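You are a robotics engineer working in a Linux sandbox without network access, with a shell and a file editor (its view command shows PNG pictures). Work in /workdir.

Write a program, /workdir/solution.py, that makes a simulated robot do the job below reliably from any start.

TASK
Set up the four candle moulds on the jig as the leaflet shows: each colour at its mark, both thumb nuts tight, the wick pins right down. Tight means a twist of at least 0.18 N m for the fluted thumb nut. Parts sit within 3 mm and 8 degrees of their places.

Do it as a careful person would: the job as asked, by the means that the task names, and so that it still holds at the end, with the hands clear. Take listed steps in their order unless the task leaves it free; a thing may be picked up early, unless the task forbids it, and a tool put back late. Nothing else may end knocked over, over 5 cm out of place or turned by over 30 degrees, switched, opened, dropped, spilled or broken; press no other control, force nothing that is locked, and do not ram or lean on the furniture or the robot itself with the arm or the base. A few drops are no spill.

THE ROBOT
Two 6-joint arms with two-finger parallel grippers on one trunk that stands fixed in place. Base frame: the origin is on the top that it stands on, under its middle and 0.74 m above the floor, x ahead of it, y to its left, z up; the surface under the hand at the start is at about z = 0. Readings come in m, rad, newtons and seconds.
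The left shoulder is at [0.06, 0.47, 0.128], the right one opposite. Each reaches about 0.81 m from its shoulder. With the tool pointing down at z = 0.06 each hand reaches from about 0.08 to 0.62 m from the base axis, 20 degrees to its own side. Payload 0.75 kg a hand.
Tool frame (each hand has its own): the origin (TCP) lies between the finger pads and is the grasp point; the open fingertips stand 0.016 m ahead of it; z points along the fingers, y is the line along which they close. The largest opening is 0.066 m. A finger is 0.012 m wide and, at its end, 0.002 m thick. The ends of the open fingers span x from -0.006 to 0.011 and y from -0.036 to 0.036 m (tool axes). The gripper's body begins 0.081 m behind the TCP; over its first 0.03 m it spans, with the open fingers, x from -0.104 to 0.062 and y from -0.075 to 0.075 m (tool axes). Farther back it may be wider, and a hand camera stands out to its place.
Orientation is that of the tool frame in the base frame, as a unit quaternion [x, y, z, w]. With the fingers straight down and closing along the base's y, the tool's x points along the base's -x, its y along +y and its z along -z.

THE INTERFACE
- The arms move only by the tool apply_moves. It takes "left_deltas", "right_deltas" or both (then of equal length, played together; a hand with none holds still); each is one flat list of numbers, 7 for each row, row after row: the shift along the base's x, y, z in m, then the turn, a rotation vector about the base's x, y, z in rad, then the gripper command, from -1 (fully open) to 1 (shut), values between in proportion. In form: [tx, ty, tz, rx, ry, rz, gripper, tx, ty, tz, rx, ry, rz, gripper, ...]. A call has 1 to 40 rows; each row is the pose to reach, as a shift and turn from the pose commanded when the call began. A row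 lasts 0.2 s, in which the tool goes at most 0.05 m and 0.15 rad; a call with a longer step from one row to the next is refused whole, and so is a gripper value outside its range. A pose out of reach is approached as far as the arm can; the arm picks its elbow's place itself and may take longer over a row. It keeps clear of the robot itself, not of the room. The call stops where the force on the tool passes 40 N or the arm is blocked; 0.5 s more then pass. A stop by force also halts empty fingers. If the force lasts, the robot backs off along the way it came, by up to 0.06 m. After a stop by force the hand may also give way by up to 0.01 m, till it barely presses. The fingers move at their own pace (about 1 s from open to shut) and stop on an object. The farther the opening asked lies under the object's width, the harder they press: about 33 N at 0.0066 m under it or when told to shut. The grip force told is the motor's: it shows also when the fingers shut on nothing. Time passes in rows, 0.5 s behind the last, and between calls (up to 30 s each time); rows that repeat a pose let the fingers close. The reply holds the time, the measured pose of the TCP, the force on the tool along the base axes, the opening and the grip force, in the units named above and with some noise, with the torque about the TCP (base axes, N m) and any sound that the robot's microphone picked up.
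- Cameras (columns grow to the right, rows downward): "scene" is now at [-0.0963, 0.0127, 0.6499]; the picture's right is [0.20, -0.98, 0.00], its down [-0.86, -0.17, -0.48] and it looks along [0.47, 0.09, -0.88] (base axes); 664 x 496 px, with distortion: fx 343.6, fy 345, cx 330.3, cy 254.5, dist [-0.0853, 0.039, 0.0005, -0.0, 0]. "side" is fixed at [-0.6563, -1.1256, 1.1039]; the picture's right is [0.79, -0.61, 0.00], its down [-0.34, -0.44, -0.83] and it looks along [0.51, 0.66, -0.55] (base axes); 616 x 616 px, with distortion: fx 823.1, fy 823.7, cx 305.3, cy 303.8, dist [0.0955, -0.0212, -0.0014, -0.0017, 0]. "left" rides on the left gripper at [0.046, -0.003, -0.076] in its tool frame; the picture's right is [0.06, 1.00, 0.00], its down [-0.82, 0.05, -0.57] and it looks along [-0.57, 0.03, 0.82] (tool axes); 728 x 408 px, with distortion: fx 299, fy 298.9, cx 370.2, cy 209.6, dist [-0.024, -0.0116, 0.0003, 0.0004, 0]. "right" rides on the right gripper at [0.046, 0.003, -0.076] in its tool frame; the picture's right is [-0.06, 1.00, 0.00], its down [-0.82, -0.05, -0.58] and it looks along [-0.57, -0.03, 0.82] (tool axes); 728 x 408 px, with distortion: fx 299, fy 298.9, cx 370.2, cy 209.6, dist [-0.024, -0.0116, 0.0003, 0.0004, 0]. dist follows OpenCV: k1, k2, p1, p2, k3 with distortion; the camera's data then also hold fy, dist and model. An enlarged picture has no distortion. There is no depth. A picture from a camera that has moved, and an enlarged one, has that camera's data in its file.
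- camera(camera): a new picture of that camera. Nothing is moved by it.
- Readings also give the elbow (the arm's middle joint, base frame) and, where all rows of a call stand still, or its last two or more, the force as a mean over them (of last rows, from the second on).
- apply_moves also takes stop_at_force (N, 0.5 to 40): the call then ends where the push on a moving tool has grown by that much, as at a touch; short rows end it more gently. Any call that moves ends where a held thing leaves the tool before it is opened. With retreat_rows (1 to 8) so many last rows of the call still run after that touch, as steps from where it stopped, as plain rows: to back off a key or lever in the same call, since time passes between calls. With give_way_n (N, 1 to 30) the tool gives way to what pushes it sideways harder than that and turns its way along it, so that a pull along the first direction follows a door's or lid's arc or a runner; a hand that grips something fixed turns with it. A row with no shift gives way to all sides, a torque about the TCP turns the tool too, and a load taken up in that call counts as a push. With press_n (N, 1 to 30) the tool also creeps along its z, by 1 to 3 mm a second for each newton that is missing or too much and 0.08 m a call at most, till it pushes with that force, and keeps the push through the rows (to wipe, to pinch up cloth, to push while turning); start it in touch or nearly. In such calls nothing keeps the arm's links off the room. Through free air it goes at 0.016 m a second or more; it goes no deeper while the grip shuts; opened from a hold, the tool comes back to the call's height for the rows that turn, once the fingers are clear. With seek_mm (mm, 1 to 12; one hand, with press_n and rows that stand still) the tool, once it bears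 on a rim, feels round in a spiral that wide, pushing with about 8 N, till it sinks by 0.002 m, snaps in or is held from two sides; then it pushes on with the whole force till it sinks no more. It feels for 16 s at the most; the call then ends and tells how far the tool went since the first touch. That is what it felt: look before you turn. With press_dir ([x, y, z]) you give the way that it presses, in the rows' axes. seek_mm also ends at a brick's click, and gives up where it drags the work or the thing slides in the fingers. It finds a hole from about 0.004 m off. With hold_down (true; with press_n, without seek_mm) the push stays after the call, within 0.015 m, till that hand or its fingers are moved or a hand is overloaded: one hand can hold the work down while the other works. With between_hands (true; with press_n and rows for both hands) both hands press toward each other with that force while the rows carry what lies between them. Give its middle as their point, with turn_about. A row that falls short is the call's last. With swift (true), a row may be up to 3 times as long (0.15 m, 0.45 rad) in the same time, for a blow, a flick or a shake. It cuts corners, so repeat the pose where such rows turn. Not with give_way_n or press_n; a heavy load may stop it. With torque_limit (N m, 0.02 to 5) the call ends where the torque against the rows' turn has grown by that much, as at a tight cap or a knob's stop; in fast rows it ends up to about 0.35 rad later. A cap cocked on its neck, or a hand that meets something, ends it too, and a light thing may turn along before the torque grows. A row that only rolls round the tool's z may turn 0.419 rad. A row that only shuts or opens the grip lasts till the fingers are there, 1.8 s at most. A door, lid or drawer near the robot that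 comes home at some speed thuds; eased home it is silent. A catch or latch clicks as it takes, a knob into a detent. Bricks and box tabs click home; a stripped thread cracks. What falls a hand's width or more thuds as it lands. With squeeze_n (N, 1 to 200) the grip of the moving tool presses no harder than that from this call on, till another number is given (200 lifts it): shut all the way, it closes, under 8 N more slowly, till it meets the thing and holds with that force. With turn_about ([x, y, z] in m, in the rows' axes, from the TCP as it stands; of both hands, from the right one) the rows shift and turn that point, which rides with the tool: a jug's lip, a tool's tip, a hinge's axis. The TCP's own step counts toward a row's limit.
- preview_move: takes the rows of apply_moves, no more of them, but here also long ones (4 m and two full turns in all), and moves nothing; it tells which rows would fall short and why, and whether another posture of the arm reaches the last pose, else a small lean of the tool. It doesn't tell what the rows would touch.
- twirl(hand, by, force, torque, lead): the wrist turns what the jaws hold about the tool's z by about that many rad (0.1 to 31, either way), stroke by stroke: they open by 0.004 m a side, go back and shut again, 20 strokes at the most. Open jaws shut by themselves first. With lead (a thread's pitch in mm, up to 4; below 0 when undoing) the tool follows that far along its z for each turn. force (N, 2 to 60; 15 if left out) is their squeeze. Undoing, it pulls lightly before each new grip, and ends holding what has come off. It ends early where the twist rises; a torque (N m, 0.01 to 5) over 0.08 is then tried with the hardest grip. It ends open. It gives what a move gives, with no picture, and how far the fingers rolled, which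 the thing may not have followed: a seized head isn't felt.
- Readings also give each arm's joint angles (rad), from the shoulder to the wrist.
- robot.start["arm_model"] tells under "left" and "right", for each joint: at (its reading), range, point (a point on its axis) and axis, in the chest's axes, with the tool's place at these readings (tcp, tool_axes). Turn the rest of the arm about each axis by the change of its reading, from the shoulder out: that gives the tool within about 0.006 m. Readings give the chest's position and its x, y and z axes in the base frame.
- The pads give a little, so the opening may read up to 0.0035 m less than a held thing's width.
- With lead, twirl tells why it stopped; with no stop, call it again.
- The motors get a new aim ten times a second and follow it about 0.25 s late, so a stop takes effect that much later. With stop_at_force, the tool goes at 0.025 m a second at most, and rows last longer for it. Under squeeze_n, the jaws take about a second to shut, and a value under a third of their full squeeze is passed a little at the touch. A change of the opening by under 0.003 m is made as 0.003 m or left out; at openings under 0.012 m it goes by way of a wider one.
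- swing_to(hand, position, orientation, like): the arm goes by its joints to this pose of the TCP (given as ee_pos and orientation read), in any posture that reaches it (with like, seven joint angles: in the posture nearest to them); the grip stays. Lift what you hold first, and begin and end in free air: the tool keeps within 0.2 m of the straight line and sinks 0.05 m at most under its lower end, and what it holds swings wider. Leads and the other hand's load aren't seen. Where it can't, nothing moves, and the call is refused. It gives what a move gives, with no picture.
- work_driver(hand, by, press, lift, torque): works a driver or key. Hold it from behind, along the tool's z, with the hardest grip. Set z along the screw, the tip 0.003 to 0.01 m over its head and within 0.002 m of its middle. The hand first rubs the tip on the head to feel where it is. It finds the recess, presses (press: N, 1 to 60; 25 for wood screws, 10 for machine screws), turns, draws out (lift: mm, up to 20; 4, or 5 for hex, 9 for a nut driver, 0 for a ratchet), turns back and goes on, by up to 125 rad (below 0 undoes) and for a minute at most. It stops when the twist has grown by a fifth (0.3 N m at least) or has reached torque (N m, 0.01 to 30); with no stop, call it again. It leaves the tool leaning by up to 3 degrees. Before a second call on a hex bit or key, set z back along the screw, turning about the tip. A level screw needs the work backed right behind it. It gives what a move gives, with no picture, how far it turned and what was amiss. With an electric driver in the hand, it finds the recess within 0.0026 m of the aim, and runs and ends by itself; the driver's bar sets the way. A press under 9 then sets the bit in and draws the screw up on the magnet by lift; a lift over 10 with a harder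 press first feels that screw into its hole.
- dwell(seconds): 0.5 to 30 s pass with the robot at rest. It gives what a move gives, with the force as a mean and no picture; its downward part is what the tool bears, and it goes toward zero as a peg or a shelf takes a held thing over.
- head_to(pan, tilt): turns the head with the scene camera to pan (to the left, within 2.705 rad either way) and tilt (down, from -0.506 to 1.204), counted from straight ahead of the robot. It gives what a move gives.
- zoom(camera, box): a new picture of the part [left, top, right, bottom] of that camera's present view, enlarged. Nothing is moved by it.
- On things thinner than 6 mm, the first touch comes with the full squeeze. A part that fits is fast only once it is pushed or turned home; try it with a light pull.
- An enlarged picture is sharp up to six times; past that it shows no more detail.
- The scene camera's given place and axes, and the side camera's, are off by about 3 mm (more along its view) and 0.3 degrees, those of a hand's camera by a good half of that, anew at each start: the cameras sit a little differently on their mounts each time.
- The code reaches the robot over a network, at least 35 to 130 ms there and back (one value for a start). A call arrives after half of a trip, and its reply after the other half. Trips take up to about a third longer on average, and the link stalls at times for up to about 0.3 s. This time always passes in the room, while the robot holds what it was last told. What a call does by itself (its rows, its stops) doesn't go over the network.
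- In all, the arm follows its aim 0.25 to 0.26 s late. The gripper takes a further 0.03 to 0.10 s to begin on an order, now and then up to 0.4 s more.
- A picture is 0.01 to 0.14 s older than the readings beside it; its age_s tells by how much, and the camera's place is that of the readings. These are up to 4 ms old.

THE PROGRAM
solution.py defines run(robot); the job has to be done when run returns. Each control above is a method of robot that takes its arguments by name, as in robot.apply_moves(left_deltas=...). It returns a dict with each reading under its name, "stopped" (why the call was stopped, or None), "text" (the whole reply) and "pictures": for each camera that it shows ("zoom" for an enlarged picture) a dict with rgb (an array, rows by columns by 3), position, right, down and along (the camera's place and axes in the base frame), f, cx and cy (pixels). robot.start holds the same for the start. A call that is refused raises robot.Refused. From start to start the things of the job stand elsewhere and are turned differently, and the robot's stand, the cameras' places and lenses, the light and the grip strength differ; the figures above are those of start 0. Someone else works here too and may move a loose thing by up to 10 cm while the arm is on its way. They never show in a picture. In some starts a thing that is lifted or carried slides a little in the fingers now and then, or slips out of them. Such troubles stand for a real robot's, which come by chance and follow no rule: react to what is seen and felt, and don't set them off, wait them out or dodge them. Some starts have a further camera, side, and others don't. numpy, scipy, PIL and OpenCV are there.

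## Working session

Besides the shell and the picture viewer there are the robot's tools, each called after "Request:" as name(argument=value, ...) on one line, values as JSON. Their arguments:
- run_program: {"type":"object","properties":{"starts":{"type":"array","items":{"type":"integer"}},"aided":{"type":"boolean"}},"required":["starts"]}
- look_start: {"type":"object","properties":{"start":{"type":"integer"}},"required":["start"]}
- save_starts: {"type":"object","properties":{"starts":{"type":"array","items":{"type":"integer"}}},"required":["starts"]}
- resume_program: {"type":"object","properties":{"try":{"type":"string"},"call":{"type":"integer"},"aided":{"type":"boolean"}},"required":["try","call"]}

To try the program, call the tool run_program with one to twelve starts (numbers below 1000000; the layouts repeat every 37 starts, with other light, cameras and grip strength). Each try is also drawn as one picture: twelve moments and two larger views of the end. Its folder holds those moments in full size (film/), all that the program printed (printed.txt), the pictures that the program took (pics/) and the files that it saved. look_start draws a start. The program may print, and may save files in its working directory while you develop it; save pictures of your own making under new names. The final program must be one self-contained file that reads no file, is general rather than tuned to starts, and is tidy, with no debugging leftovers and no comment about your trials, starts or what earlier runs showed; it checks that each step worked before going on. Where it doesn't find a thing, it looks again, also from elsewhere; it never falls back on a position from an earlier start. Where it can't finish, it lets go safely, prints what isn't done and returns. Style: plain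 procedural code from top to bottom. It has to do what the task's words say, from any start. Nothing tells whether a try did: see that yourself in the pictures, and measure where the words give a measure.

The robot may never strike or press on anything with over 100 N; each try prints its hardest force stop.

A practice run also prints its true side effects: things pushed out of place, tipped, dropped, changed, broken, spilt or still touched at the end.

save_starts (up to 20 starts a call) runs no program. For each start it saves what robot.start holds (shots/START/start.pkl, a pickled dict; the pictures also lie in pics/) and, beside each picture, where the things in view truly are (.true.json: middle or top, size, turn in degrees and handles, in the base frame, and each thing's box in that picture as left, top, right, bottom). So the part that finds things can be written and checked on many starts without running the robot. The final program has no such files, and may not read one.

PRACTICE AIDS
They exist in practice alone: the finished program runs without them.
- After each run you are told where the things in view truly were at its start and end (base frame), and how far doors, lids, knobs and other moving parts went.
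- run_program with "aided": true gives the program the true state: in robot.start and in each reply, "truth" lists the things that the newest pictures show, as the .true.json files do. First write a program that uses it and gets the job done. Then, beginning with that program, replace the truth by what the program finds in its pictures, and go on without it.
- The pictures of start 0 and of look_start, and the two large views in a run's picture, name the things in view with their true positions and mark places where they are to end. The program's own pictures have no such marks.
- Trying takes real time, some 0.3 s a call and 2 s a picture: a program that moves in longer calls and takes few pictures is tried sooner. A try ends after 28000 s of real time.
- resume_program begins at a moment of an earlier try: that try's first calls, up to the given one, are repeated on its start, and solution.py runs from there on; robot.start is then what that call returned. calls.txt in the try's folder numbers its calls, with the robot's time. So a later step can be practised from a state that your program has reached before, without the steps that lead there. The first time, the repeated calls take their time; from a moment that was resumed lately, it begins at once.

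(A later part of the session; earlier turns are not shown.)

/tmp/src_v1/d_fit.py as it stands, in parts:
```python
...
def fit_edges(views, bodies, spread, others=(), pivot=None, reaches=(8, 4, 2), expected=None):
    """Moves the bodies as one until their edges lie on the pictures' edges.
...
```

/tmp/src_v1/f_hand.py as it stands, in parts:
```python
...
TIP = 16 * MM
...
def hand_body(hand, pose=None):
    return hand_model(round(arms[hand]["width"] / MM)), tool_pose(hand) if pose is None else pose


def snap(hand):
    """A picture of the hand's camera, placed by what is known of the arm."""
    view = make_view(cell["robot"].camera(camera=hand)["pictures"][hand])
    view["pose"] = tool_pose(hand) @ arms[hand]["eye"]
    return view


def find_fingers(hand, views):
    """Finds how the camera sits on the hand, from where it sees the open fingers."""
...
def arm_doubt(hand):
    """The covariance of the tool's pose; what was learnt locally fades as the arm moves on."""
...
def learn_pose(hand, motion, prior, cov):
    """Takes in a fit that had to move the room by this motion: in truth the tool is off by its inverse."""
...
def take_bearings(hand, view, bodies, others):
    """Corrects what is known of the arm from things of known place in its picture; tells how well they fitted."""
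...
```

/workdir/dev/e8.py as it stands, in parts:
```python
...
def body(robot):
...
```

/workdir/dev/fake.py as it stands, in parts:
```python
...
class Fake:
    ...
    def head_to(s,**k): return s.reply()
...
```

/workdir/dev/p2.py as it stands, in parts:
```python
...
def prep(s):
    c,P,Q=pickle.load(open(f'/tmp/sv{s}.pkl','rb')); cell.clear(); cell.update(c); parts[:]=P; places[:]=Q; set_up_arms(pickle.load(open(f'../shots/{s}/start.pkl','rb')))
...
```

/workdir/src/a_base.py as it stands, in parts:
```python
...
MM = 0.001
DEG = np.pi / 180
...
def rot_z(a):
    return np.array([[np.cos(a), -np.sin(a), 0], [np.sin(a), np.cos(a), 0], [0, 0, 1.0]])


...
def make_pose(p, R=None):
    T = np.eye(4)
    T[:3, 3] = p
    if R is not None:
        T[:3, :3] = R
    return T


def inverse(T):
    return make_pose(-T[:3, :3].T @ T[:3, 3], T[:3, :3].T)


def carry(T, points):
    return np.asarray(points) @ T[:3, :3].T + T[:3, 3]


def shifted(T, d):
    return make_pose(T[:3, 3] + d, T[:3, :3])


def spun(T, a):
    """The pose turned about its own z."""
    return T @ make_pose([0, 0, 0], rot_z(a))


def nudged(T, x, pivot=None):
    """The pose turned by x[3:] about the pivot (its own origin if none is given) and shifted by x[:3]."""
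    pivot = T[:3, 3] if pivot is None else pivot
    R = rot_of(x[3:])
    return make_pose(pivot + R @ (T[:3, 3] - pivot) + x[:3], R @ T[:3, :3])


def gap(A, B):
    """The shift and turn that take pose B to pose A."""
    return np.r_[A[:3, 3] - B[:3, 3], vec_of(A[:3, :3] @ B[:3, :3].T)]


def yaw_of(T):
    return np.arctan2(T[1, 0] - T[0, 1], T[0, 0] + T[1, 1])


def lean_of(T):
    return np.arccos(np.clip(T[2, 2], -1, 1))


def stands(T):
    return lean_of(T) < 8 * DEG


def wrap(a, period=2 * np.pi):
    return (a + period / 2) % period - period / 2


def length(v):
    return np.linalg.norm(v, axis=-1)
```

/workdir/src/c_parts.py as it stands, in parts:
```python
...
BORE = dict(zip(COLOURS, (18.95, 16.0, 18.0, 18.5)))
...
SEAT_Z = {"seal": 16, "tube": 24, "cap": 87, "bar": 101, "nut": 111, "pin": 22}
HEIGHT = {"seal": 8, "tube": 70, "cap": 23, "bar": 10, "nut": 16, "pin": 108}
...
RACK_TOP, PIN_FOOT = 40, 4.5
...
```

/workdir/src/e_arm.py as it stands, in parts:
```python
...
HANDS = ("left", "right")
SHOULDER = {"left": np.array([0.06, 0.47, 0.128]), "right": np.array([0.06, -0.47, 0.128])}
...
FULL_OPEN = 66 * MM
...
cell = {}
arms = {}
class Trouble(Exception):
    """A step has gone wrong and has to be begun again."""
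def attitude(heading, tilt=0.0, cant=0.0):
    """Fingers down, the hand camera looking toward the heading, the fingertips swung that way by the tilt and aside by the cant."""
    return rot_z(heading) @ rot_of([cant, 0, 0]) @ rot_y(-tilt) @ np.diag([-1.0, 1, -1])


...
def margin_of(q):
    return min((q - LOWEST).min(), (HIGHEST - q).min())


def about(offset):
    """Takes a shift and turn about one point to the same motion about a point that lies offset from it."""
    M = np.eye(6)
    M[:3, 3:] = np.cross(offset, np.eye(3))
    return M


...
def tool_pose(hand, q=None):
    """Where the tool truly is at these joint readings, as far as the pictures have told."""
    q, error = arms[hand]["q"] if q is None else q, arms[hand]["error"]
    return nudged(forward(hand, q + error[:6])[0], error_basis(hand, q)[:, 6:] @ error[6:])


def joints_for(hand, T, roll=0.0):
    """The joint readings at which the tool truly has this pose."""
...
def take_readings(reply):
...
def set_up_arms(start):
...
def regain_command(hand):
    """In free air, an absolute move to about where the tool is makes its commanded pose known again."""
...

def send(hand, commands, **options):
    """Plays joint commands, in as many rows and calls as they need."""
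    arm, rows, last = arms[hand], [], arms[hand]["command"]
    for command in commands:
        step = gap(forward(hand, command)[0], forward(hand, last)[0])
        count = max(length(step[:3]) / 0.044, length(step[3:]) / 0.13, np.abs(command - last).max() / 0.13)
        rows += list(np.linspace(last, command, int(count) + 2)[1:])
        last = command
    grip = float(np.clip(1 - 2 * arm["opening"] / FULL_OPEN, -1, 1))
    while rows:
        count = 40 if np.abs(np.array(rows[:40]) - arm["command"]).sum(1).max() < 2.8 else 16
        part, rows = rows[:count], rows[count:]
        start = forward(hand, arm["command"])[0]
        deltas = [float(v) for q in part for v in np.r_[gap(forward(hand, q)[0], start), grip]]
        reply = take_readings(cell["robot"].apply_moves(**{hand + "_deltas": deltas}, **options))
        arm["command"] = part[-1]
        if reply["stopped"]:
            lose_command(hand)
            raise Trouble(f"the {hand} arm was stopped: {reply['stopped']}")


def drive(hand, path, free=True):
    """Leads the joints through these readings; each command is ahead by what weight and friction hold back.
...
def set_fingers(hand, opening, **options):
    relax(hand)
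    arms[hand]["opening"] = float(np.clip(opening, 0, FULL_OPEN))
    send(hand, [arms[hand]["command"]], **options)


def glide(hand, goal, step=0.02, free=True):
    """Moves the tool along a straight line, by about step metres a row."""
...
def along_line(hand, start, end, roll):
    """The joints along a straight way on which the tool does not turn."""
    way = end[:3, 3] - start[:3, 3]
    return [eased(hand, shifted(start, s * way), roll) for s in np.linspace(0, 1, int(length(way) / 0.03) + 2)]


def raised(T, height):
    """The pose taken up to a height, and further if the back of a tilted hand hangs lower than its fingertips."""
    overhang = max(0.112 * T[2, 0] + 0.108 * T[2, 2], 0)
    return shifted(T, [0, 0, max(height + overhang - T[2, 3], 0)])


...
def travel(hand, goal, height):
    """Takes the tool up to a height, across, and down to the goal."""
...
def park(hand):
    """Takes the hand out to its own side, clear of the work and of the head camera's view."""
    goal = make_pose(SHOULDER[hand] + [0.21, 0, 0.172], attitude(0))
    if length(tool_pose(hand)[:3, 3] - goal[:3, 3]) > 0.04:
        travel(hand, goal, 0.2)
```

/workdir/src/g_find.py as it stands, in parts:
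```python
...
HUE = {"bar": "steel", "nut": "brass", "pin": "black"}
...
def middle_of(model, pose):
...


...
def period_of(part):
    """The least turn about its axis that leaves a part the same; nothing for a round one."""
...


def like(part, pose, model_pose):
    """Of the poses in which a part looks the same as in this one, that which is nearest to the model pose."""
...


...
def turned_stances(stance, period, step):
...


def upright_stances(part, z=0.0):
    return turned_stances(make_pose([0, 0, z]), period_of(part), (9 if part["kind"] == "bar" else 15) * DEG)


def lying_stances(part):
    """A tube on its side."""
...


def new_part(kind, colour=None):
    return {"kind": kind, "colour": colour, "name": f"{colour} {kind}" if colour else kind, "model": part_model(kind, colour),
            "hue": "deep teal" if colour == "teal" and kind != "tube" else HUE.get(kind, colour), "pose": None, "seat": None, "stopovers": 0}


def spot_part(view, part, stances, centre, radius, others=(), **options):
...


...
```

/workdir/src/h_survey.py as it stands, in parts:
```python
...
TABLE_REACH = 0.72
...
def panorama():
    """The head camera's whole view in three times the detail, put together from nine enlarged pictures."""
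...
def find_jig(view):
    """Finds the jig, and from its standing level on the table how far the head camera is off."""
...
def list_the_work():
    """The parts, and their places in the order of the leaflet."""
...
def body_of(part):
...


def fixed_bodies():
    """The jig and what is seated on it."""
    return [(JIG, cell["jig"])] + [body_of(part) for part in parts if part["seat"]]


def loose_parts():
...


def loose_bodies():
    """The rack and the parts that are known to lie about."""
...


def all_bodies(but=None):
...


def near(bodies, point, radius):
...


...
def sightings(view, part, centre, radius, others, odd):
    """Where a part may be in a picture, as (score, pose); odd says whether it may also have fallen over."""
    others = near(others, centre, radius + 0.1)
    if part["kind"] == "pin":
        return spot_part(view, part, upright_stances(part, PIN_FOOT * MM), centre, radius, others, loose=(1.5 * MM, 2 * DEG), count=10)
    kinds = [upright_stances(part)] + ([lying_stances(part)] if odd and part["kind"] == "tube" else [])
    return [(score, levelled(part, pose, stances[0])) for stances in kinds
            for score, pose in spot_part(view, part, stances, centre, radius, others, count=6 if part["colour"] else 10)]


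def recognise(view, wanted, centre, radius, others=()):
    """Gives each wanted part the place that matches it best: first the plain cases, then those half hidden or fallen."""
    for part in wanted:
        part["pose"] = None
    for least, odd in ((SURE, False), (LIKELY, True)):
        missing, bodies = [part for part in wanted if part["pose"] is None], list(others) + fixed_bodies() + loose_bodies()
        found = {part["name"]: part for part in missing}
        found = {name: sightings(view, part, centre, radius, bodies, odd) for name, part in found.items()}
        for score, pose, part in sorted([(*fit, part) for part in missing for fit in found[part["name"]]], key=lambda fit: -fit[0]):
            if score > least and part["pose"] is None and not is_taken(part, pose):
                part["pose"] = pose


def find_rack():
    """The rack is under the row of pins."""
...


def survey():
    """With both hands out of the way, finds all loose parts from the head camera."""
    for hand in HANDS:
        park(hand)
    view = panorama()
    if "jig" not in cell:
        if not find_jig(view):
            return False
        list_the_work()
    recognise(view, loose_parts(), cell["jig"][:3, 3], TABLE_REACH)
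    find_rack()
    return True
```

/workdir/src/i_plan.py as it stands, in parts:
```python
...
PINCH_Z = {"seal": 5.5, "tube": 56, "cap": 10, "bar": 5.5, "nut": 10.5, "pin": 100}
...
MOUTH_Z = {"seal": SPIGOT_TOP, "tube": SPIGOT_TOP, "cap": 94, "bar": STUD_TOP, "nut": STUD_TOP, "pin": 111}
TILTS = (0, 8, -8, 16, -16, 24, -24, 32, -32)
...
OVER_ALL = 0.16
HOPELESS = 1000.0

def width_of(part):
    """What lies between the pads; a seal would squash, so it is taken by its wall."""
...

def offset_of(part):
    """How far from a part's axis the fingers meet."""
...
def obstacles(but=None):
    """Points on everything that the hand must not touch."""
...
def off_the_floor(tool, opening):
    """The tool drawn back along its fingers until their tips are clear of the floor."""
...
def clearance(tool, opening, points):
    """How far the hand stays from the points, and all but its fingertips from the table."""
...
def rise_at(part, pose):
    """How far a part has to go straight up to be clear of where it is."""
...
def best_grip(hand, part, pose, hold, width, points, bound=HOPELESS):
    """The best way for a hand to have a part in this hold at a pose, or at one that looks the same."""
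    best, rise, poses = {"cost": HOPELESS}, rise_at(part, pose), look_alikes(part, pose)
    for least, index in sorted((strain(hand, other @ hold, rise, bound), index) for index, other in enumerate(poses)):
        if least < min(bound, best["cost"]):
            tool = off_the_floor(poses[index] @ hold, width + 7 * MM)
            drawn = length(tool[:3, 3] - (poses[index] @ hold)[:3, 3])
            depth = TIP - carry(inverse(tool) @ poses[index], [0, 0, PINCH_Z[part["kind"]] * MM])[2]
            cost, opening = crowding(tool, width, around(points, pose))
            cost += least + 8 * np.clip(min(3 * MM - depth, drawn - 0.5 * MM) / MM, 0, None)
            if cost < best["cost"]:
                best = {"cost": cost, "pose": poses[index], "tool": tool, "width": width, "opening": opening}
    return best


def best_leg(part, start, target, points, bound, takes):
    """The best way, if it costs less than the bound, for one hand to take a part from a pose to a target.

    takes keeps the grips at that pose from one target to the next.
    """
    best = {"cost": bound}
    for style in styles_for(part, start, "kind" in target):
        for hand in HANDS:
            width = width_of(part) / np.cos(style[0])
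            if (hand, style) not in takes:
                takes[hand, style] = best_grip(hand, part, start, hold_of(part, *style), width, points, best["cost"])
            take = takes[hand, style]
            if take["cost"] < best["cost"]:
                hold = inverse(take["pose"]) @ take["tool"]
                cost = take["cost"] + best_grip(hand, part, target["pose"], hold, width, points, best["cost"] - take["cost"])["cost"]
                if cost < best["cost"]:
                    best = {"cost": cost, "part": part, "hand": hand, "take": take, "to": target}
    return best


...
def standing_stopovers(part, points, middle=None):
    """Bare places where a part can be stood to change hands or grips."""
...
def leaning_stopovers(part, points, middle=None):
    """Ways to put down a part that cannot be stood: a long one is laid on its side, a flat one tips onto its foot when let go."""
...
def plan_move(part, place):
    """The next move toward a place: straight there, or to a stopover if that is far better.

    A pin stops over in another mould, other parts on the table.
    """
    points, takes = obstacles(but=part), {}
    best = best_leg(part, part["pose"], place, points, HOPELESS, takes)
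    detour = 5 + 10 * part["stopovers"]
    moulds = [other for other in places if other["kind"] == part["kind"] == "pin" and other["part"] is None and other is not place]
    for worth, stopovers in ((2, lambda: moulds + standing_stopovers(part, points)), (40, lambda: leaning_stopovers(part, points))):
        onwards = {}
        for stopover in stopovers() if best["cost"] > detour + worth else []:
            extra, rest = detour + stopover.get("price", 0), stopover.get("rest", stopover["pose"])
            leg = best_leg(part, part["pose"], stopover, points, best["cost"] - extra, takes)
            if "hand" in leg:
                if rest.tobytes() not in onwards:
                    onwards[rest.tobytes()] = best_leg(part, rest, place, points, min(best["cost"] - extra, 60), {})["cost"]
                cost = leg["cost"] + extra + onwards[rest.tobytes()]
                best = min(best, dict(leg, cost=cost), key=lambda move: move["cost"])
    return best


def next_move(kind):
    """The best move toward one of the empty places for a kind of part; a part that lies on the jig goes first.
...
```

```bash
cd /workdir; cat > src/j_steps.py <<'EOF'
# ---------------------------------------------------------------- taking a part

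SQUEEZE = {"seal": 25, "tube": 20, "cap": 20, "bar": 30, "nut": 20, "pin": 20}
HELD_DOUBT = np.r_[2.5 * MM, 0.8 * MM, 2.5 * MM, 2.5 * DEG, 4 * DEG, 2.5 * DEG]
SLIDES = [(0, 0, 0), (0, 4, 0), (0, -4, 0), (0, 0, 8), (0, 0, -8), (4, 0, 0), (-4, 0, 0), (0, 8, 0), (0, 13, 0), (8, 0, 0), (-8, 0, 0)]
SLIDES += [(0, z, sign * pitch) for pitch in (16, 26, 36, 48, 60) for sign in (1, -1) for z in (0, 6)]


def learn_arm(hand):
    """Shows the jig to the hand's camera from several sides, to learn how far the arm's readings are off."""
    side, views, fingers, fits = 1 if hand == "left" else -1, [], False, 0
    x, y = cell["jig"][:2, 3]
    arms[hand]["opening"] = FULL_OPEN
    for heading, out in ((-90, 0.1), (-20, 0.1), (-180, 0.13), (-135, 0.06), (-60, 0.16), (90, 0.0)):
        if fits < 3:
            travel(hand, make_pose([x, side * np.clip(side * y + out, 0.03, 0.4), 0.19], attitude(side * heading * DEG)), 0.19)
            views.append(snap(hand))
            fingers = fingers or find_fingers(hand, views)
            fits += take_bearings(hand, views[-1], fixed_bodies(), loose_bodies()) > 0.55
    arms[hand]["knows jig"] = fits > 1
    if fits < 2:
        raise Trouble(f"the {hand} hand's camera does not find the jig")


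def take_turn(hand):
    """Gets the other hand out of the way and this one ready."""
    park(HANDS[hand == "left"])
    if not arms[hand]["knows jig"]:
        learn_arm(hand)


def measure(hand, view, part, guess, doubt, least):
    """Fits a part in the hand camera's picture, beginning from a guess; tells whether the least share of its edges fitted.

    What the part's doubt cannot account for is taken as the arm's error.
    """
    tool, middle = tool_pose(hand), middle_of(*body_of(part))
    M = about(tool[:3, 3] - middle)
    prior = arm_doubt(hand) + M @ np.diag(np.square(doubt)) @ M.T
    view["pose"] = tool @ arms[hand]["eye"]
    others, guess = near(all_bodies(part), middle, 0.1) + [hand_body(hand)], like(part, guess, part["pose"])
    motion, share, cov = fit_edges([view], [(part["model"], guess)], prior, others, tool[:3, 3], (8, 6, 4, 3, 2, 2),
                                   part["pose"] @ inverse(guess))
    part["share"] = share
    if share > least:
        learn_pose(hand, motion @ guess @ inverse(part["pose"]), prior, cov)
        view["pose"] = tool_pose(hand) @ arms[hand]["eye"]
        part["pose"] = tool_pose(hand) @ inverse(tool) @ motion @ guess
    return share > least


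def look_at(hand, part, radius):
    """Measures anew a part that is about to be taken; it may have moved by up to the radius."""
    view, middle, pose = snap(hand), middle_of(*body_of(part)), part["pose"]
    plain = stands(pose) and not part["odd"]
    rise, lean = (0.3 * MM, (2 if part["kind"] == "pin" else 0.2) * DEG) if plain else (2 * MM, 4 * DEG)
    doubt, guesses = [3 * MM, 3 * MM, rise, lean, lean, 4 * DEG], [pose]
    if radius:
        stances = [make_pose([0, 0, 0], rot_z(yaw)) @ pose for yaw in np.array([0, 9, -9] if period_of(part) or not plain else [0]) * DEG]
        found = spot_part(view, part, stances, middle, radius, near(all_bodies(part), middle, 0.1) + [hand_body(hand)],
                          loose=(4 * MM, 1.5 * DEG + lean), count=4)
        guesses = [fit for score, fit in found if score > 0.2 and length(middle_of(part["model"], fit) - middle) < radius][:2] + guesses
    if not any(measure(hand, view, part, guess, doubt, 0.6 if radius else 0.5) for guess in guesses):
        raise Trouble(f"the {part['name']} is not where it was")


def come_down(hand, goal, side, height, hop=10 * MM):
    """Glides down to a pose, and again from a little above until the tool is near enough sideways and in height."""
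    for attempt in range(4):
        if attempt:
            glide(hand, shifted(goal, -hop * goal[:3, 2]))
        glide(hand, goal, 6 * MM)
        off = gap(goal, tool_pose(hand))
        if length(off[:2]) < side and abs(off[2]) < height:
            break


def backed(tool, distance):
    return shifted(tool, -distance * tool[:3, 2])


def take(hand, part, grip):
    """Looks at a part from above and from close by, closes the fingers on it, and lifts it clear."""
    arm, points = arms[hand], obstacles(but=part)
    part["pose"], hold = grip["pose"], inverse(grip["pose"]) @ grip["tool"]
    local = carry(inverse(hold), part["model"]["points"])
    depth = np.clip(TIP - local[np.abs(local[:, 0]) < 32 * MM, 2].min(), 5 * MM, 45 * MM)
    for back in np.arange(0.04, 0.15, 0.02) + depth:
        hover = backed(grip["tool"], back)
        if clearance(hover, grip["opening"], points) > 15 * MM or margin_of(joints_for(hand, hover)) < 0.05:
            break
    arm["opening"] = grip["opening"]
    travel(hand, hover, OVER_ALL + TIP)
    look_at(hand, part, 25 * MM)
    glide(hand, backed(part["pose"] @ hold, depth + 6 * MM), 0.012)
    look_at(hand, part, 0)
    come_down(hand, off_the_floor(part["pose"] @ hold, grip["width"]), 1.8 * MM, 1.2 * MM)
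    set_fingers(hand, 0, squeeze_n=SQUEEZE[part["kind"]])
    if not width_of(part) - 5 * MM < arm["width"] < grip["width"] + 2.5 * MM:
        raise Trouble(f"the fingers have not closed on the {part['name']}")
    tool, stood = tool_pose(hand), part["pose"]
    arm["holds"], arm["grip"] = part, centred(part, inverse(tool) @ stood)
    unseat(part)
    drive(hand, along_line(hand, tool, shifted(tool, [0, 0, rise_at(part, stood)]), arm["q"][5])[1:], free=False)
    check_held(hand, snap(hand))


def centred(part, grip):
    """A part's pose in the tool frame once the pads have pushed it into their middle and laid themselves on it."""
    up, across = grip[:3, 2] * [1, 0, 1] / length(grip[[0, 2], 2]), np.array([0, 1.0, 0])
    square = make_pose([0, 0, 0], np.c_[across, np.cross(up, across), up])
    spin = yaw_of(inverse(square) @ grip)
    square, pinch = spun(square, spin - wrap(spin, 15 * DEG)), [0, 0, PINCH_Z[part["kind"]] * MM]
    x, y, z = carry(grip, pinch)
    return shifted(square, [x, np.sign(y) * offset_of(part), z] - carry(square, pinch))


def check_held(hand, view):
    """Measures how the part sits in the fingers."""
    arm, part = arms[hand], arms[hand]["holds"]
    if arm["width"] < max(width_of(part) - 6 * MM, 3.5 * MM):
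        arm["holds"] = None
        raise Trouble(f"the {part['name']} has slipped out of the fingers")
    view, fingers = dict(view, pose=arm["eye"]), [hand_body(hand, np.eye(4))]
    pinch, best = carry(arm["grip"], [0, 0, PINCH_Z[part["kind"]] * MM]) * [1, 0, 1], (0, None)
    for x, z, pitch in SLIDES:
        guess = nudged(arm["grip"], np.array([x * MM, 0, z * MM, 0, pitch * DEG, 0]), pinch)
        motion, share, _ = fit_edges([view], [(part["model"], guess)], HELD_DOUBT, fingers, pinch, (12, 8, 6, 4, 3, 2, 2))
        best = max(best, (share - abs(pitch) / 1000, motion @ guess), key=lambda fit: fit[0])
        if best[0] > 0.7:
            break
    part["share"] = best[0]
    if best[0] > 0.5:
        arm["grip"] = best[1]
    return best[0] > 0.5


def held_pose(hand):
    return tool_pose(hand) @ arms[hand]["grip"]


# ---------------------------------------------------------------- putting a part down

DODGES = np.array([(0, 0), (0, 0), (1, 0), (-1, 0), (0, 1), (0, -1), (0.8, 0.8), (-0.8, -0.8), (0.8, -0.8), (-0.8, 0.8)]) * 0.8 * MM


def look_ahead(hand):
    """One picture for both the held part and the jig; tells whether the part could be made out."""
    view = snap(hand)
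    seen = check_held(hand, view)
    held = arms[hand]["holds"]["model"], held_pose(hand)
    take_bearings(hand, view, fixed_bodies(), near(loose_bodies(), held[1][:3, 3], 0.15) + [held])
    return seen


def plan_put(hand, pose, points, bound=HOPELESS):
    """The best way to bring the held part to a pose, as it sits in the fingers now."""
    arm = arms[hand]
    return dict(best_grip(hand, arm["holds"], pose, inverse(arm["grip"]), arm["width"] + 1 * MM, points, bound), grip=arm["grip"])


def tool_for(hand, plan, offset):
    """The tool pose that has the held part at an offset from where the plan puts it."""
    grip = arms[hand]["grip"]
    return shifted(like(arms[hand]["holds"], plan["pose"], plan["tool"] @ grip), offset) @ inverse(grip)


def has_turned(hand, plan):
    """Whether the held part has turned in the fingers since a plan was made."""
    return arms[hand]["grip"][:3, 2] @ plan["grip"][:3, 2] < np.cos(8 * DEG)


def bring_over(hand, pose, height):
    """Carries the held part over everything to a height above a pose, and returns the plan for going on down."""
    part = arms[hand]["holds"]
    for _ in range(4):
        plan = plan_put(hand, pose, obstacles())
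        if plan["cost"] > TOO_COSTLY:
            break
        goal, local = tool_for(hand, plan, [0, 0, height]), carry(arms[hand]["grip"], part["model"]["points"])
        level = OVER_ALL + 5 * MM + max(TIP, *(-(local @ tool[2, :3]).min() for tool in (tool_pose(hand), goal)))
        travel(hand, raised(goal, level), level)
        look_ahead(hand)
        if not has_turned(hand, plan):
            goal = tool_for(hand, plan, [0, 0, height])
            drive(hand, along_line(hand, raised(goal, tool_pose(hand)[2, 3] - 0.01), goal, arms[hand]["q"][5]))
            return plan
    raise Trouble(f"the {part['name']} cannot be put down as it sits in the fingers")


def let_go(hand, opening):
    """Takes the push off, opens the fingers and lifts them clear of the part."""
    arm, part = arms[hand], arms[hand]["holds"]
    part["pose"], arm["holds"] = held_pose(hand), None
    set_fingers(hand, opening)
    tool = tool_pose(hand)
    rise = carry(part["pose"], part["model"]["points"])[:, 2].max() - carry(tool, [0, 0, TIP])[2] + 12 * MM
    drive(hand, along_line(hand, tool, shifted(tool, [0, 0, max(rise, 12 * MM)]), arm["q"][5])[1:], free=False)


def put_on_table(hand, stopover):
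    """Lowers the held part onto a bare place of the table and lets it go."""
    part = arms[hand]["holds"]
    plan = bring_over(hand, stopover["pose"], 0.02)
    check_held(hand, snap(hand))
    glide(hand, tool_for(hand, plan, [0, 0, -3 * MM]), 4 * MM, free=False)
    let_go(hand, plan["opening"])
    stood = stands(part["pose"]) and part["pose"][2, 3] < 4 * MM
    part["pose"] = make_pose(part["pose"][:3, 3] * [1, 1, 0], rot_z(yaw_of(part["pose"]))) if stood else None
    part["stopovers"] += 1


def set_aside(hand):
    """Puts what the hand holds on the table, as upright as it can."""
    part, points, best = arms[hand]["holds"], obstacles(), (HOPELESS, None)
    check_held(hand, snap(hand))
    for middle in (None, tool_pose(hand)[:3, 3]):
        for stopover in standing_stopovers(part, points, middle) + leaning_stopovers(part, points, middle):
            price = stopover["price"] + 4 * (middle is not None)
            best = min(best, (price + plan_put(hand, stopover["pose"], points, best[0] - price)["cost"], stopover), key=lambda way: way[0])
    if best[1] is None:
        raise Trouble(f"there is no place to put the {part['name']} down")
    put_on_table(hand, best[1])


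def enter(hand, kind, plan, mouth):
    """Aims from close above, and brings the held part down into the mouth of its place; tells whether it went in."""
    glide(hand, tool_for(hand, plan, mouth + [0, 0, 9 * MM]), 6 * MM)
    if not look_ahead(hand):
        raise Trouble(f"the {kind} cannot be made out in the fingers")
    glide(hand, tool_for(hand, plan, mouth - [0, 0, MM * (3 if kind == "seal" else 9)]), 3 * MM, free=False)
    sunk = MOUTH_Z[kind] * MM - held_pose(hand)[2, 3]
    if kind == "seal":
        return sunk > 0.8 * MM and length((held_pose(hand) - plan["pose"])[:2, 3]) < 1.8 * MM
    return sunk > 3.5 * MM


def push_home(hand, kind, plan):
    """Pushes the held part down to its seat, or a nut to the start of its thread; tells whether it has got there."""
    short = NUT_START if kind == "nut" else 0.0
    glide(hand, tool_for(hand, plan, [0, 0, short - MM * (3 if kind == "nut" else 6)]), 5 * MM, free=False)
    look_ahead(hand)
    return held_pose(hand)[2, 3] - plan["pose"][2, 3] < short + 2.5 * MM


def put_on_jig(hand, place):
    """Brings the held part over its place and down into it; where it lands on the rim, it is lifted and aimed again."""
    kind, plan = place["kind"], None
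    rise = (MOUTH_Z[kind] - SEAT_Z[kind]) * MM
    for dodge in DODGES:
        if plan is None or has_turned(hand, plan):
            plan = bring_over(hand, place["pose"], rise + 18 * MM)
            look_ahead(hand)
        if enter(hand, kind, plan, np.r_[dodge, rise]) and (kind == "seal" or push_home(hand, kind, plan)):
            let_go(hand, 14 * MM if kind == "seal" else plan["opening"])
            return
        glide(hand, tool_for(hand, plan, [0, 0, rise + 18 * MM]), 6 * MM, free=False)
    raise Trouble(f"the {place['name']} does not go in")


# ---------------------------------------------------------------- pressing seals, tightening nuts

PITCH, NUT_START = 1.25 * MM, 7.7 * MM
NUT_OPENING = 41 * MM
WOUND_BACK, WOUND_ON = -2.6, 2.8
TIGHT, TIGHT_ENOUGH = 0.31, 0.26


def press_seal(hand, part, place):
    """A seal may stick askew on its spigot: the fingertips, astride the spigot, push it down. Returns the hand that did."""
    opening, top = 2 * (BORE[part["colour"]] + 2.2) * MM, HEIGHT["seal"] * MM
    part["pose"], plans = like(part, place["pose"], part["pose"]), []
    points, now = obstacles(but=part), tool_pose(hand)
    for other in HANDS:
        for tilt in np.array(TILTS) * DEG:
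            R = attitude(90 * DEG, tilt)
            hold = make_pose([0, 0, top + 6.5 * MM * abs(np.sin(tilt))] - R @ [2 * MM, 0, TIP], R)
            plan = best_grip(other, part, part["pose"], hold, opening - 10 * MM, points, min([HOPELESS] + [cost for cost, *_ in plans]))
            if "tool" in plan:
                plans.append((plan["cost"] + 5 * (other != hand) + 0.5 * length(gap(plan["tool"], now)[3:]), other, plan["tool"]))
    if not plans:
        raise Trouble(f"no hand reaches the {part['name']}")
    _, other, low = min(plans, key=lambda plan: plan[0])
    take_turn(other)
    arms[other]["opening"], over = opening, shifted(low, [0, 0, 28 * MM])
    if other == hand and length(gap(over, now)[3:]) < 12 * DEG and length(gap(over, now)[:2]) < 0.035:
        glide(other, over)
    else:
        travel(other, over, OVER_ALL + TIP)
    for overshoot in (5, 8, 12, 12):
        take_bearings(other, snap(other), [body for body in fixed_bodies() if body[1] is not part["pose"]], [body_of(part)])
        glide(other, shifted(low, [0, 0, 16 * MM]), 6 * MM)
        glide(other, shifted(low, [0, 0, -overshoot * MM]), 3 * MM, free=False)
        down = tool_pose(other)[2, 3] - low[2, 3] < 1.5 * MM
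        glide(other, over, 8 * MM, free=False)
        if down:
            break
    return other


def on_stud(place, z, heading):
    """The upright tool pose for a nut that has its foot at the height z."""
    return make_pose([*place["pose"][:2, 3], z + 4 * MM + TIP], attitude(heading))


def heading_of(tool):
    return np.arctan2(-tool[1, 0], -tool[0, 0])


def roll_to(hand, angle, step, **options):
    """Turns the wrist's last joint alone, by about step a row."""
    arm = arms[hand]
    while abs(angle - arm["command"][5]) > 1e-6:
        turn = np.clip(angle - arm["command"][5], -2.75, 2.75)
        send(hand, [arm["command"] + np.eye(6)[5] * turn], step, **options)


def find_nut(hand, part, place):
    """Measures how high a nut is on its stud, and how it is turned."""
    view, best = snap(hand), (0.5, None)
    take_bearings(hand, view, fixed_bodies(), [body_of(part)])
    for rise in (0, -2 * MM, 2 * MM, -4 * MM, 5 * MM):
        for yaw in (0, 10 * DEG, 20 * DEG) if best[0] < 0.75 else ():
            guess = make_pose([*place["pose"][:2, 3], part["pose"][2, 3] + rise], rot_z(yaw))
            motion, share, _ = fit_edges([view], [(part["model"], guess)], [0.5 * MM, 0.5 * MM, 3 * MM, DEG, DEG, 8 * DEG],
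                                         [hand_body(hand)], middle_of(part["model"], guess), (4, 3, 2, 2))
            best = max(best, (share, motion @ guess), key=lambda fit: fit[0])
    if best[1] is None:
        raise Trouble(f"the {place['name']} is not on its stud")
    part["pose"], part["share"] = best[1], best[0]
    return best[1][2, 3] - place["pose"][2, 3]


def spin_nut(hand, step):
    """One stroke with a light grip; tells whether the nut resisted."""
    set_fingers(hand, 0, squeeze_n=15)
    drive(hand, [joints_for(hand, shifted(tool_pose(hand), [0, 0, -1.2 * MM]), arms[hand]["q"][5])], free=False)
    try:
        roll_to(hand, WOUND_ON, step, torque_limit=0.15)
    except Trouble:
        return True
    return False


def tighten_nut(hand):
    """Turns on in small steps with the hardest grip; tells the greatest twist that the nut has borne twice running."""
    arm, twists = arms[hand], [0.0]
    set_fingers(hand, 0, squeeze_n=200)
    while len(twists) < 18 and min(twists[-2:]) < TIGHT:
        send(hand, [arm["command"] + np.eye(6)[5] * (0.02 if twists[-1] < 0.2 else 0.008)] * 3)
        twists.append(arm["twist"])
    return max(min(pair) for pair in zip(twists, twists[1:]))


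def screw_down(part, place):
    """Runs a nut down its stud stroke by stroke, and tightens it. Returns the hand that did."""
    z = max(part["pose"][2, 3], place["pose"][2, 3])
    hand = min(HANDS, key=lambda hand: length((place["pose"][:3, 3] - SHOULDER[hand])[:2]))
    arm, tries, lows, resisted = arms[hand], 0, 0, False
    take_turn(hand)
    outward = np.arctan2(*(place["pose"][:3, 3] - SHOULDER[hand])[1::-1])
    arm["opening"], over = NUT_OPENING, on_stud(place, z + 25 * MM, outward - WOUND_BACK)
    travel(hand, over, OVER_ALL + TIP)
    for _ in range(24):
        height = find_nut(hand, part, place)
        heading = heading_of(tool_pose(hand)) + arm["q"][5] - WOUND_BACK
        heading += wrap(yaw_of(part["pose"]) - heading, 30 * DEG)
        come_down(hand, on_stud(place, part["pose"][2, 3], heading), 1.5 * MM, 1.5 * MM, 5 * MM)
        lows = lows + 1 if height < 1 * MM else 0
        if (resisted and height < 1.5 * MM) or lows > 2:
            twist, tries = tighten_nut(hand), tries + 1
            resisted, done = twist > 0.15, twist > (TIGHT if tries < 3 else TIGHT_ENOUGH) - 0.001
        else:
            resisted, done = spin_nut(hand, 0.13 if height < 2.2 * MM else 0.4), False
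        set_fingers(hand, NUT_OPENING)
        if done or not arm["in step"]:
            glide(hand, on_stud(place, part["pose"][2, 3] + 25 * MM, heading_of(tool_pose(hand))), 8 * MM, free=False)
        if done:
            return hand
        if not arm["in step"]:
            regain_command(hand)
        roll_to(hand, WOUND_BACK, 0.4)
    raise Trouble(f"the {place['name']} does not get tight")


def sits(hand, part, place):
    """Looks whether a part that was let go sits in its place."""
    view, part["pose"] = snap(hand), like(part, place["pose"], part["pose"])
    seat = part["pose"]
    take_bearings(hand, view, fixed_bodies(), near(loose_bodies(), seat[:3, 3], 0.15))
    fits = measure(hand, view, part, seat, [1 * MM, 1 * MM, 2 * MM, 2 * DEG, 2 * DEG, 2 * DEG], 0.62)
    off, part["pose"] = gap(part["pose"], seat), seat
    return fits and length(off[:2]) < 2.5 * MM and abs(off[2]) < 2.6 * MM and length(off[3:]) < 6 * DEG


def settle(hand, part, place):
    """Does what is left for a part that is on its place, and checks that it sits there."""
    if part["kind"] == "seal":
        hand = press_seal(hand, part, place)
    if part["kind"] == "nut":
        hand = screw_down(part, place)
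    if not sits(hand, part, place):
        raise Trouble(f"the {place['name']} does not sit in its place")
    part["seat"], place["part"] = place, part


def carry_out(move):
    hand, part, target = move["hand"], move["part"], move["to"]
    take_turn(hand)
    take(hand, part, move["take"])
    if "kind" in target:
        put_on_jig(hand, target)
        settle(hand, part, target)
    else:
        put_on_table(hand, target)


EOF
cat > src/l_main.py <<'EOF'
# ---------------------------------------------------------------- the job

MOST_TROUBLES, MOST_MOVES = 16, 70


def free_hands():
    """After trouble: sets aside what a hand still holds, and opens fingers that are shut on anything else."""
    for hand, arm in arms.items():
        for _ in range(3):
            try:
                if arm["holds"]:
                    set_aside(hand)
            except (Trouble, cell["robot"].Refused) as trouble:
                print(f"Trouble: {trouble}.")
        try:
            if arm["holds"]:
                let_go(hand, arm["width"] + 12 * MM)
            elif arm["opening"] == 0:
                set_fingers(hand, arm["width"] + 12 * MM)
        except (Trouble, cell["robot"].Refused) as trouble:
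            print(f"Trouble: {trouble}.")


def kind_due():
    """The kind of part that the leaflet wants next, if any."""
    return next((place["kind"] for place in places if place["part"] is None), None)


def next_step():
    """Does what is due: a survey at each step of the leaflet, the search for a part that is missing, or a move."""
    kind = kind_due()
    lost = [part for part in loose_parts() if part["kind"] == kind and part["pose"] is None]
    if not places or cell.get("surveyed") != (kind, len(lost)):
        survey()
        cell["surveyed"] = kind_due(), sum(part["kind"] == kind_due() and part["pose"] is None for part in loose_parts())
    elif lost:
        hunt(lost[0])
        cell["surveyed"] = kind, len(lost) - 1
    else:
        move = next_move(kind)
        if move["cost"] > 3 * TOO_COSTLY:
            raise Trouble(f"no hand gets at a {kind}")
        carry_out(move)


def run(robot):
    cell["robot"], troubles = robot, 0
    set_up_arms(robot.start)
    for _ in range(MOST_MOVES):
        if troubles == MOST_TROUBLES or cell.get("surveyed") == (None, 0):
            break
        try:
            next_step()
        except (Trouble, robot.Refused) as trouble:
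            print(f"Trouble: {trouble}.")
            cell["surveyed"], troubles = None, troubles + 1
            free_hands()
    for hand in HANDS:
        try:
            park(hand)
        except (Trouble, robot.Refused) as trouble:
            print(f"Trouble: {trouble}.")
    undone = [place["name"] for place in places if place["part"] is None] if places else ["everything: the jig was not found"]
    print("Not done: " + ", ".join(undone) + "." if undone else "All four moulds are set up.")
EOF
cat > src/k_hunt.py <<'EOF'
def hunt(part):
    raise Trouble(f"the {part['name']} is not to be found")


EOF
python3 - <<'EOF'
def sub(f,a,b,n=1):
    s=open(f).read(); assert s.count(a)>=1,(f,a); open(f,'w').write(s.replace(a,b) if n==0 else s.replace(a,b,n))
sub('src/i_plan.py','HOPELESS = 1000.0','TOO_COSTLY, HOPELESS = 45.0, 1000.0')
sub('src/e_arm.py','''def send(hand, commands, **options):
    """Plays joint commands, in as many rows and calls as they need."""''','''def send(hand, commands, turn=0.13, **options):
    """Plays joint commands, in as many rows and calls as they need; a row turns by no more than turn."""''')
sub('src/e_arm.py','length(step[3:]) / 0.13, np.abs(command - last).max() / 0.13)','length(step[3:]) / turn, np.abs(command - last).max() / turn)')
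sub('src/g_find.py','''"hue": "deep teal" if colour == "teal" and kind != "tube" else HUE.get(kind, colour), "pose": None, "seat": None, "stopovers": 0}''','''"hue": "deep teal" if colour == "teal" and kind != "tube" else HUE.get(kind, colour),
            "pose": None, "seat": None, "odd": False, "stopovers": 0}''')
sub('src/h_survey.py','def fixed_bodies(','''def unseat(part):
    """Forgets where a part is."""
    if part["seat"]:
        part["seat"]["part"] = None
    part.update(seat=None, pose=None, odd=False)


def fixed_bodies(''')
s=open('src/h_survey.py').read()
i=s.index('def survey():')
s=s[:i]+'''def head_to(point):
    """Turns the head so that a point of the table is about in the middle of its picture."""
    pan, tilt = np.arctan2(point[1], point[0] + 0.1), np.arctan2(0.65, length(point[:2] + [0.1, 0]))
    take_readings(cell["robot"].head_to(pan=float(pan), tilt=float(np.clip(tilt, 0.5, 1.2))))


def survey():
    """With both hands out of the way, finds the jig and all loose parts from the head camera."""
    for hand in HANDS:
        park(hand)
    for y in (0.02, 0.25, -0.25) if "jig" not in cell else ():
        head_to(np.array([0.32, y]))
        view = panorama()
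        if find_jig(view):
            list_the_work()
            break
    else:
        if "jig" not in cell:
            raise Trouble("the jig is not to be found")
        view = panorama()
    recognise(view, loose_parts(), cell["jig"][:3, 3], TABLE_REACH)
    find_rack()
    check_seats(view)


def check_seats(view):
    pass


'''
open('src/h_survey.py','w').write(s)
EOF
```

```text
(no output)
```

```bash
cd /workdir; python3 - <<'EOF'
def sub(f,a,b,n=1):
    s=open(f).read(); assert s.count(a)>=1,(f,a); open(f,'w').write(s.replace(a,b) if n==0 else s.replace(a,b,n))
J='src/j_steps.py'
sub(J,'    part["share"] = share\n','')
sub(J,'    part["share"] = best[0]\n','')
sub(J,'part["pose"], part["share"] = best[1], best[0]','part["pose"] = best[1]')
sub(J,'''    plain = stands(pose) and not part["odd"]
    rise, lean = (0.3 * MM, (2 if part["kind"] == "pin" else 0.2) * DEG) if plain else (2 * MM, 4 * DEG)
''','''    plain = lean_of(pose) < 1.5 * DEG and (pose[2, 3] < 1.5 * MM or part["kind"] == "pin")
    rise, lean = (0.3 * MM, 0.2 * DEG) if plain else (2 * MM, 4 * DEG)
''')
sub(J,'''    unseat(part)
''','''    unseat(part)
    part["mishaps"] += 1
''')
sub(J,'''    part["stopovers"] += 1
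''','''    part["stopovers"], part["mishaps"] = part["stopovers"] + 1, 0 if stood else 2
''')
sub(J,'''    part["seat"], place["part"] = place, part
''','''    part["seat"], place["part"], part["mishaps"] = place, part, 0
''')
sub(J,'''def carry_out(move):
    hand, part, target = move["hand"], move["part"], move["to"]
    take_turn(hand)
''','''def carry_out(move):
    """Makes a move. Its mishaps count against the part until it has been put down well."""
    hand, part, target = move["hand"], move["part"], move["to"]
    take_turn(hand)
    part["mishaps"] += 1
''')
sub(J,'[body for body in fixed_bodies() if body[1] is not part["pose"]], [body_of(part)])','fixed_bodies(), [body_of(part)])')
sub(J,'''            twist, tries = tighten_nut(hand), tries + 1
            resisted, done = twist > 0.15, twist > (TIGHT if tries < 3 else TIGHT_ENOUGH) - 0.001
''','''            twist, lows = tighten_nut(hand), 0
            resisted, done = twist > 0.15, twist >= (TIGHT if tries < 2 else TIGHT_ENOUGH)
            tries += resisted
''')
sub('src/g_find.py','"odd": False, "stopovers": 0}','"stopovers": 0, "mishaps": 0}')
H='src/h_survey.py'
sub(H,'    part.update(seat=None, pose=None, odd=False)','    part["seat"] = part["pose"] = None')
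sub(H,'''    if part["kind"] == "pin":
        return spot_part(view, part, upright_stances(part, PIN_FOOT * MM), centre, radius, others, loose=(1.5 * MM, 2 * DEG), count=10)
    kinds = [upright_stances(part)] + ([lying_stances(part)] if odd and part["kind"] == "tube" else [])
''','''    kinds = [upright_stances(part)] + ([lying_stances(part)] if odd and part["kind"] == "tube" else [])
''')
sub('src/g_find.py','''def upright_stances(part, z=0.0):
    return turned_stances(make_pose([0, 0, z]), period_of(part), (9 if part["kind"] == "bar" else 15) * DEG)''','''def upright_stances(part):
    """A part standing on the table, or a pin in the rack."""
    foot = PIN_FOOT * MM if part["kind"] == "pin" else 0.0
    return turned_stances(make_pose([0, 0, foot]), period_of(part), (9 if part["kind"] == "bar" else 15) * DEG)''')
sub(H,'''    for part in wanted:
        part["pose"] = None
    for least''','''    for least''')
s=open(H).read()
i=s.index('def head_to(point):')
s=s[:i]+'''def look_round(pan, tilt):
    """Turns the head and takes in its whole view, placed by the jig where that is in sight."""
    take_readings(cell["robot"].head_to(pan=float(pan), tilt=float(tilt)))
    view = panorama()
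    if "jig" in cell:
        motion, share, _ = fit_edges([view], fixed_bodies(), [2 * MM] * 3 + [0.2 * DEG] * 3, (), view["pose"][:3, 3], (8, 5, 3, 2))
        view["pose"] = inverse(motion) @ view["pose"] if share > 0.5 else view["pose"]
    return view


def check_seats(view):
    pass


def survey():
    """With both hands out of the way, finds the jig and the loose parts from the head camera.

    A part that has had two mishaps may lie anyhow, and is left to the hunt.
    """
    for hand in HANDS:
        park(hand)
    for pan in (np.arctan2(cell["jig"][1, 3], 0.75),) if "jig" in cell else (0.05, 0.5, -0.4):
        view = look_round(pan, 1.0)
        if "jig" in cell or find_jig(view):
            break
    else:
        raise Trouble("the jig is not to be found")
    if not places:
        list_the_work()
    check_seats(view)
    for part in loose_parts():
        part["pose"] = None
    recognise(view, [part for part in loose_parts() if part["mishaps"] < 2], cell["jig"][:3, 3], TABLE_REACH)
    find_rack()
    cell["overview"] = view


'''
open(H,'w').write(s)
I='src/i_plan.py'
sub(I,'''            if take["cost"] < best["cost"]:
                hold = inverse(take["pose"]) @ take["tool"]
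                cost = take["cost"] + best_grip(hand, part, target["pose"], hold, width, points, best["cost"] - take["cost"])["cost"]
                if cost < best["cost"]:
                    best = {"cost": cost, "part": part, "hand": hand, "take": take, "to": target}''','''            if take["cost"] < best["cost"]:
                hold = inverse(take["pose"]) @ take["tool"]
                put = best_grip(hand, part, target["pose"], hold, width, points, best["cost"] - take["cost"])
                if take["cost"] + put["cost"] < best["cost"]:
                    best = {"cost": take["cost"] + put["cost"], "part": part, "hand": hand, "take": take, "to": target}''')
sub(I,'''            if cost < best["cost"]:
                best = {"cost": cost, "pose"''','''            if cost < min(best["cost"], TOO_COSTLY):
                best = {"cost": cost, "pose"''')
sub(I,'if least < min(bound, best["cost"]):','if least < min(bound, best["cost"], TOO_COSTLY):')
sub(I,'min(best["cost"] - extra, 60)','min(best["cost"] - extra, 2 * TOO_COSTLY)')
sub(J,'if plan["cost"] > TOO_COSTLY:','if "tool" not in plan:')
sub('src/l_main.py','MOST_TROUBLES, MOST_MOVES = 16, 70','MOST_TROUBLES, MOST_STEPS = 16, 110')
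sub('src/l_main.py','range(MOST_MOVES)','range(MOST_STEPS)')
sub('src/l_main.py','if move["cost"] > 3 * TOO_COSTLY:','if move["cost"] > 4 * TOO_COSTLY:')
EOF
cd dev; cat > p1.py <<'EOF'
from p2 import *
import time
def tilt_of(T): return round(np.arcsin(T[2,0])/DEG)
for s in map(int,sys.argv[1:]):
    prep(s); t0=time.time(); line='%d %s:'%(s,cell['jig'][:2,3]*1000)
    for p in parts:
        p['stopovers']=0; p['mishaps']=0
        if p['kind']=='pin': p['pose']=make_pose([*p['pose'][:2,3],0.0045])
    for pl in places:
        if pl['kind']=='pin': pl['pose'][2,3]=0.022
    for kind in SEAT_Z:
      line+=' |'; t1=time.time()
      while any(p['kind']==kind and p['part'] is None for p in places):
        b=next_move(kind)
        if b['cost']>=180: line+=' NONE'; break
        p=b['part']; T=b['take']['tool']
        line+=' %s:%s%d%s(%.0f)'%(b['to'].get('name','TB')[:2],b['hand'][0].upper(),tilt_of(T),'/%d'%round(np.arcsin(T[2,1])/DEG) if abs(T[2,1])>0.05 else '',b['cost'])
        unseat(p); p['pose']=b['to'].get('rest',b['to']['pose']).copy()
        if 'name' in b['to']: p['seat']=b['to']; b['to']['part']=p
        else: p['stopovers']+=1
      line+=' %.0fs'%(time.time()-t1)
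    print(line,flush=True)
EOF
ls /tmp/sv*.pkl | wc -l; (python3 p1.py 0 1 2 3 4 5 6 7 8 9 > /tmp/a.txt 2>&1 & python3 p1.py 10 11 12 13 14 15 16 17 18 19 > /tmp/b.txt 2>&1; wait); cat /tmp/a.txt /tmp/b.txt
```

```text
12
Traceback (most recent call last):
  File "/workdir/dev/p1.py", line 5, in <module>
    prep(s); t0=time.time(); line='%d %s:'%(s,cell['jig'][:2,3]*1000)
    ~~~~^^^
  File "/workdir/dev/p2.py", line 5, in prep
    c,P,Q=pickle.load(open(f'/tmp/sv{s}.pkl','rb')); cell.clear(); cell.update(c); parts[:]=P; places[:]=Q; set_up_arms(pickle.load(open(f'../shots/{s}/start.pkl','rb')))
                      ~~~~^^^^^^^^^^^^^^^^^^^^^^^^
FileNotFoundError: [Errno 2] No such file or directory: '/tmp/sv0.pkl'
10 [289.3  204.31]: | pi:L0(0) ye:L-8(0) pu:L0(0) TB:R0(5) te:L0(0) 4s | pi:L8(1) te:L0(0) ye:L0(0) pu:L0(0) 0s | pi:L0(1) te:L0(1) ye:L-16(2) pu:L0(1) 1s | le:L0(0) ri:L24(4) 0s | le:L-16(2) ri:L0(1) 0s | pi:L-24(11) te:L48(16) ye:L48(18) pu:R-24(11) 13s
Traceback (most recent call last):
  File "/workdir/dev/p1.py", line 5, in <module>
    prep(s); t0=time.time(); line='%d %s:'%(s,cell['jig'][:2,3]*1000)
    ~~~~^^^
  File "/workdir/dev/p2.py", line 5, in prep
    c,P,Q=pickle.load(open(f'/tmp/sv{s}.pkl','rb')); cell.clear(); cell.update(c); parts[:]=P; places[:]=Q; set_up_arms(pickle.load(open(f'../shots/{s}/start.pkl','rb')))
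                      ~~~~^^^^^^^^^^^^^^^^^^^^^^^^
FileNotFoundError: [Errno 2] No such file or directory: '/tmp/sv11.pkl'
```

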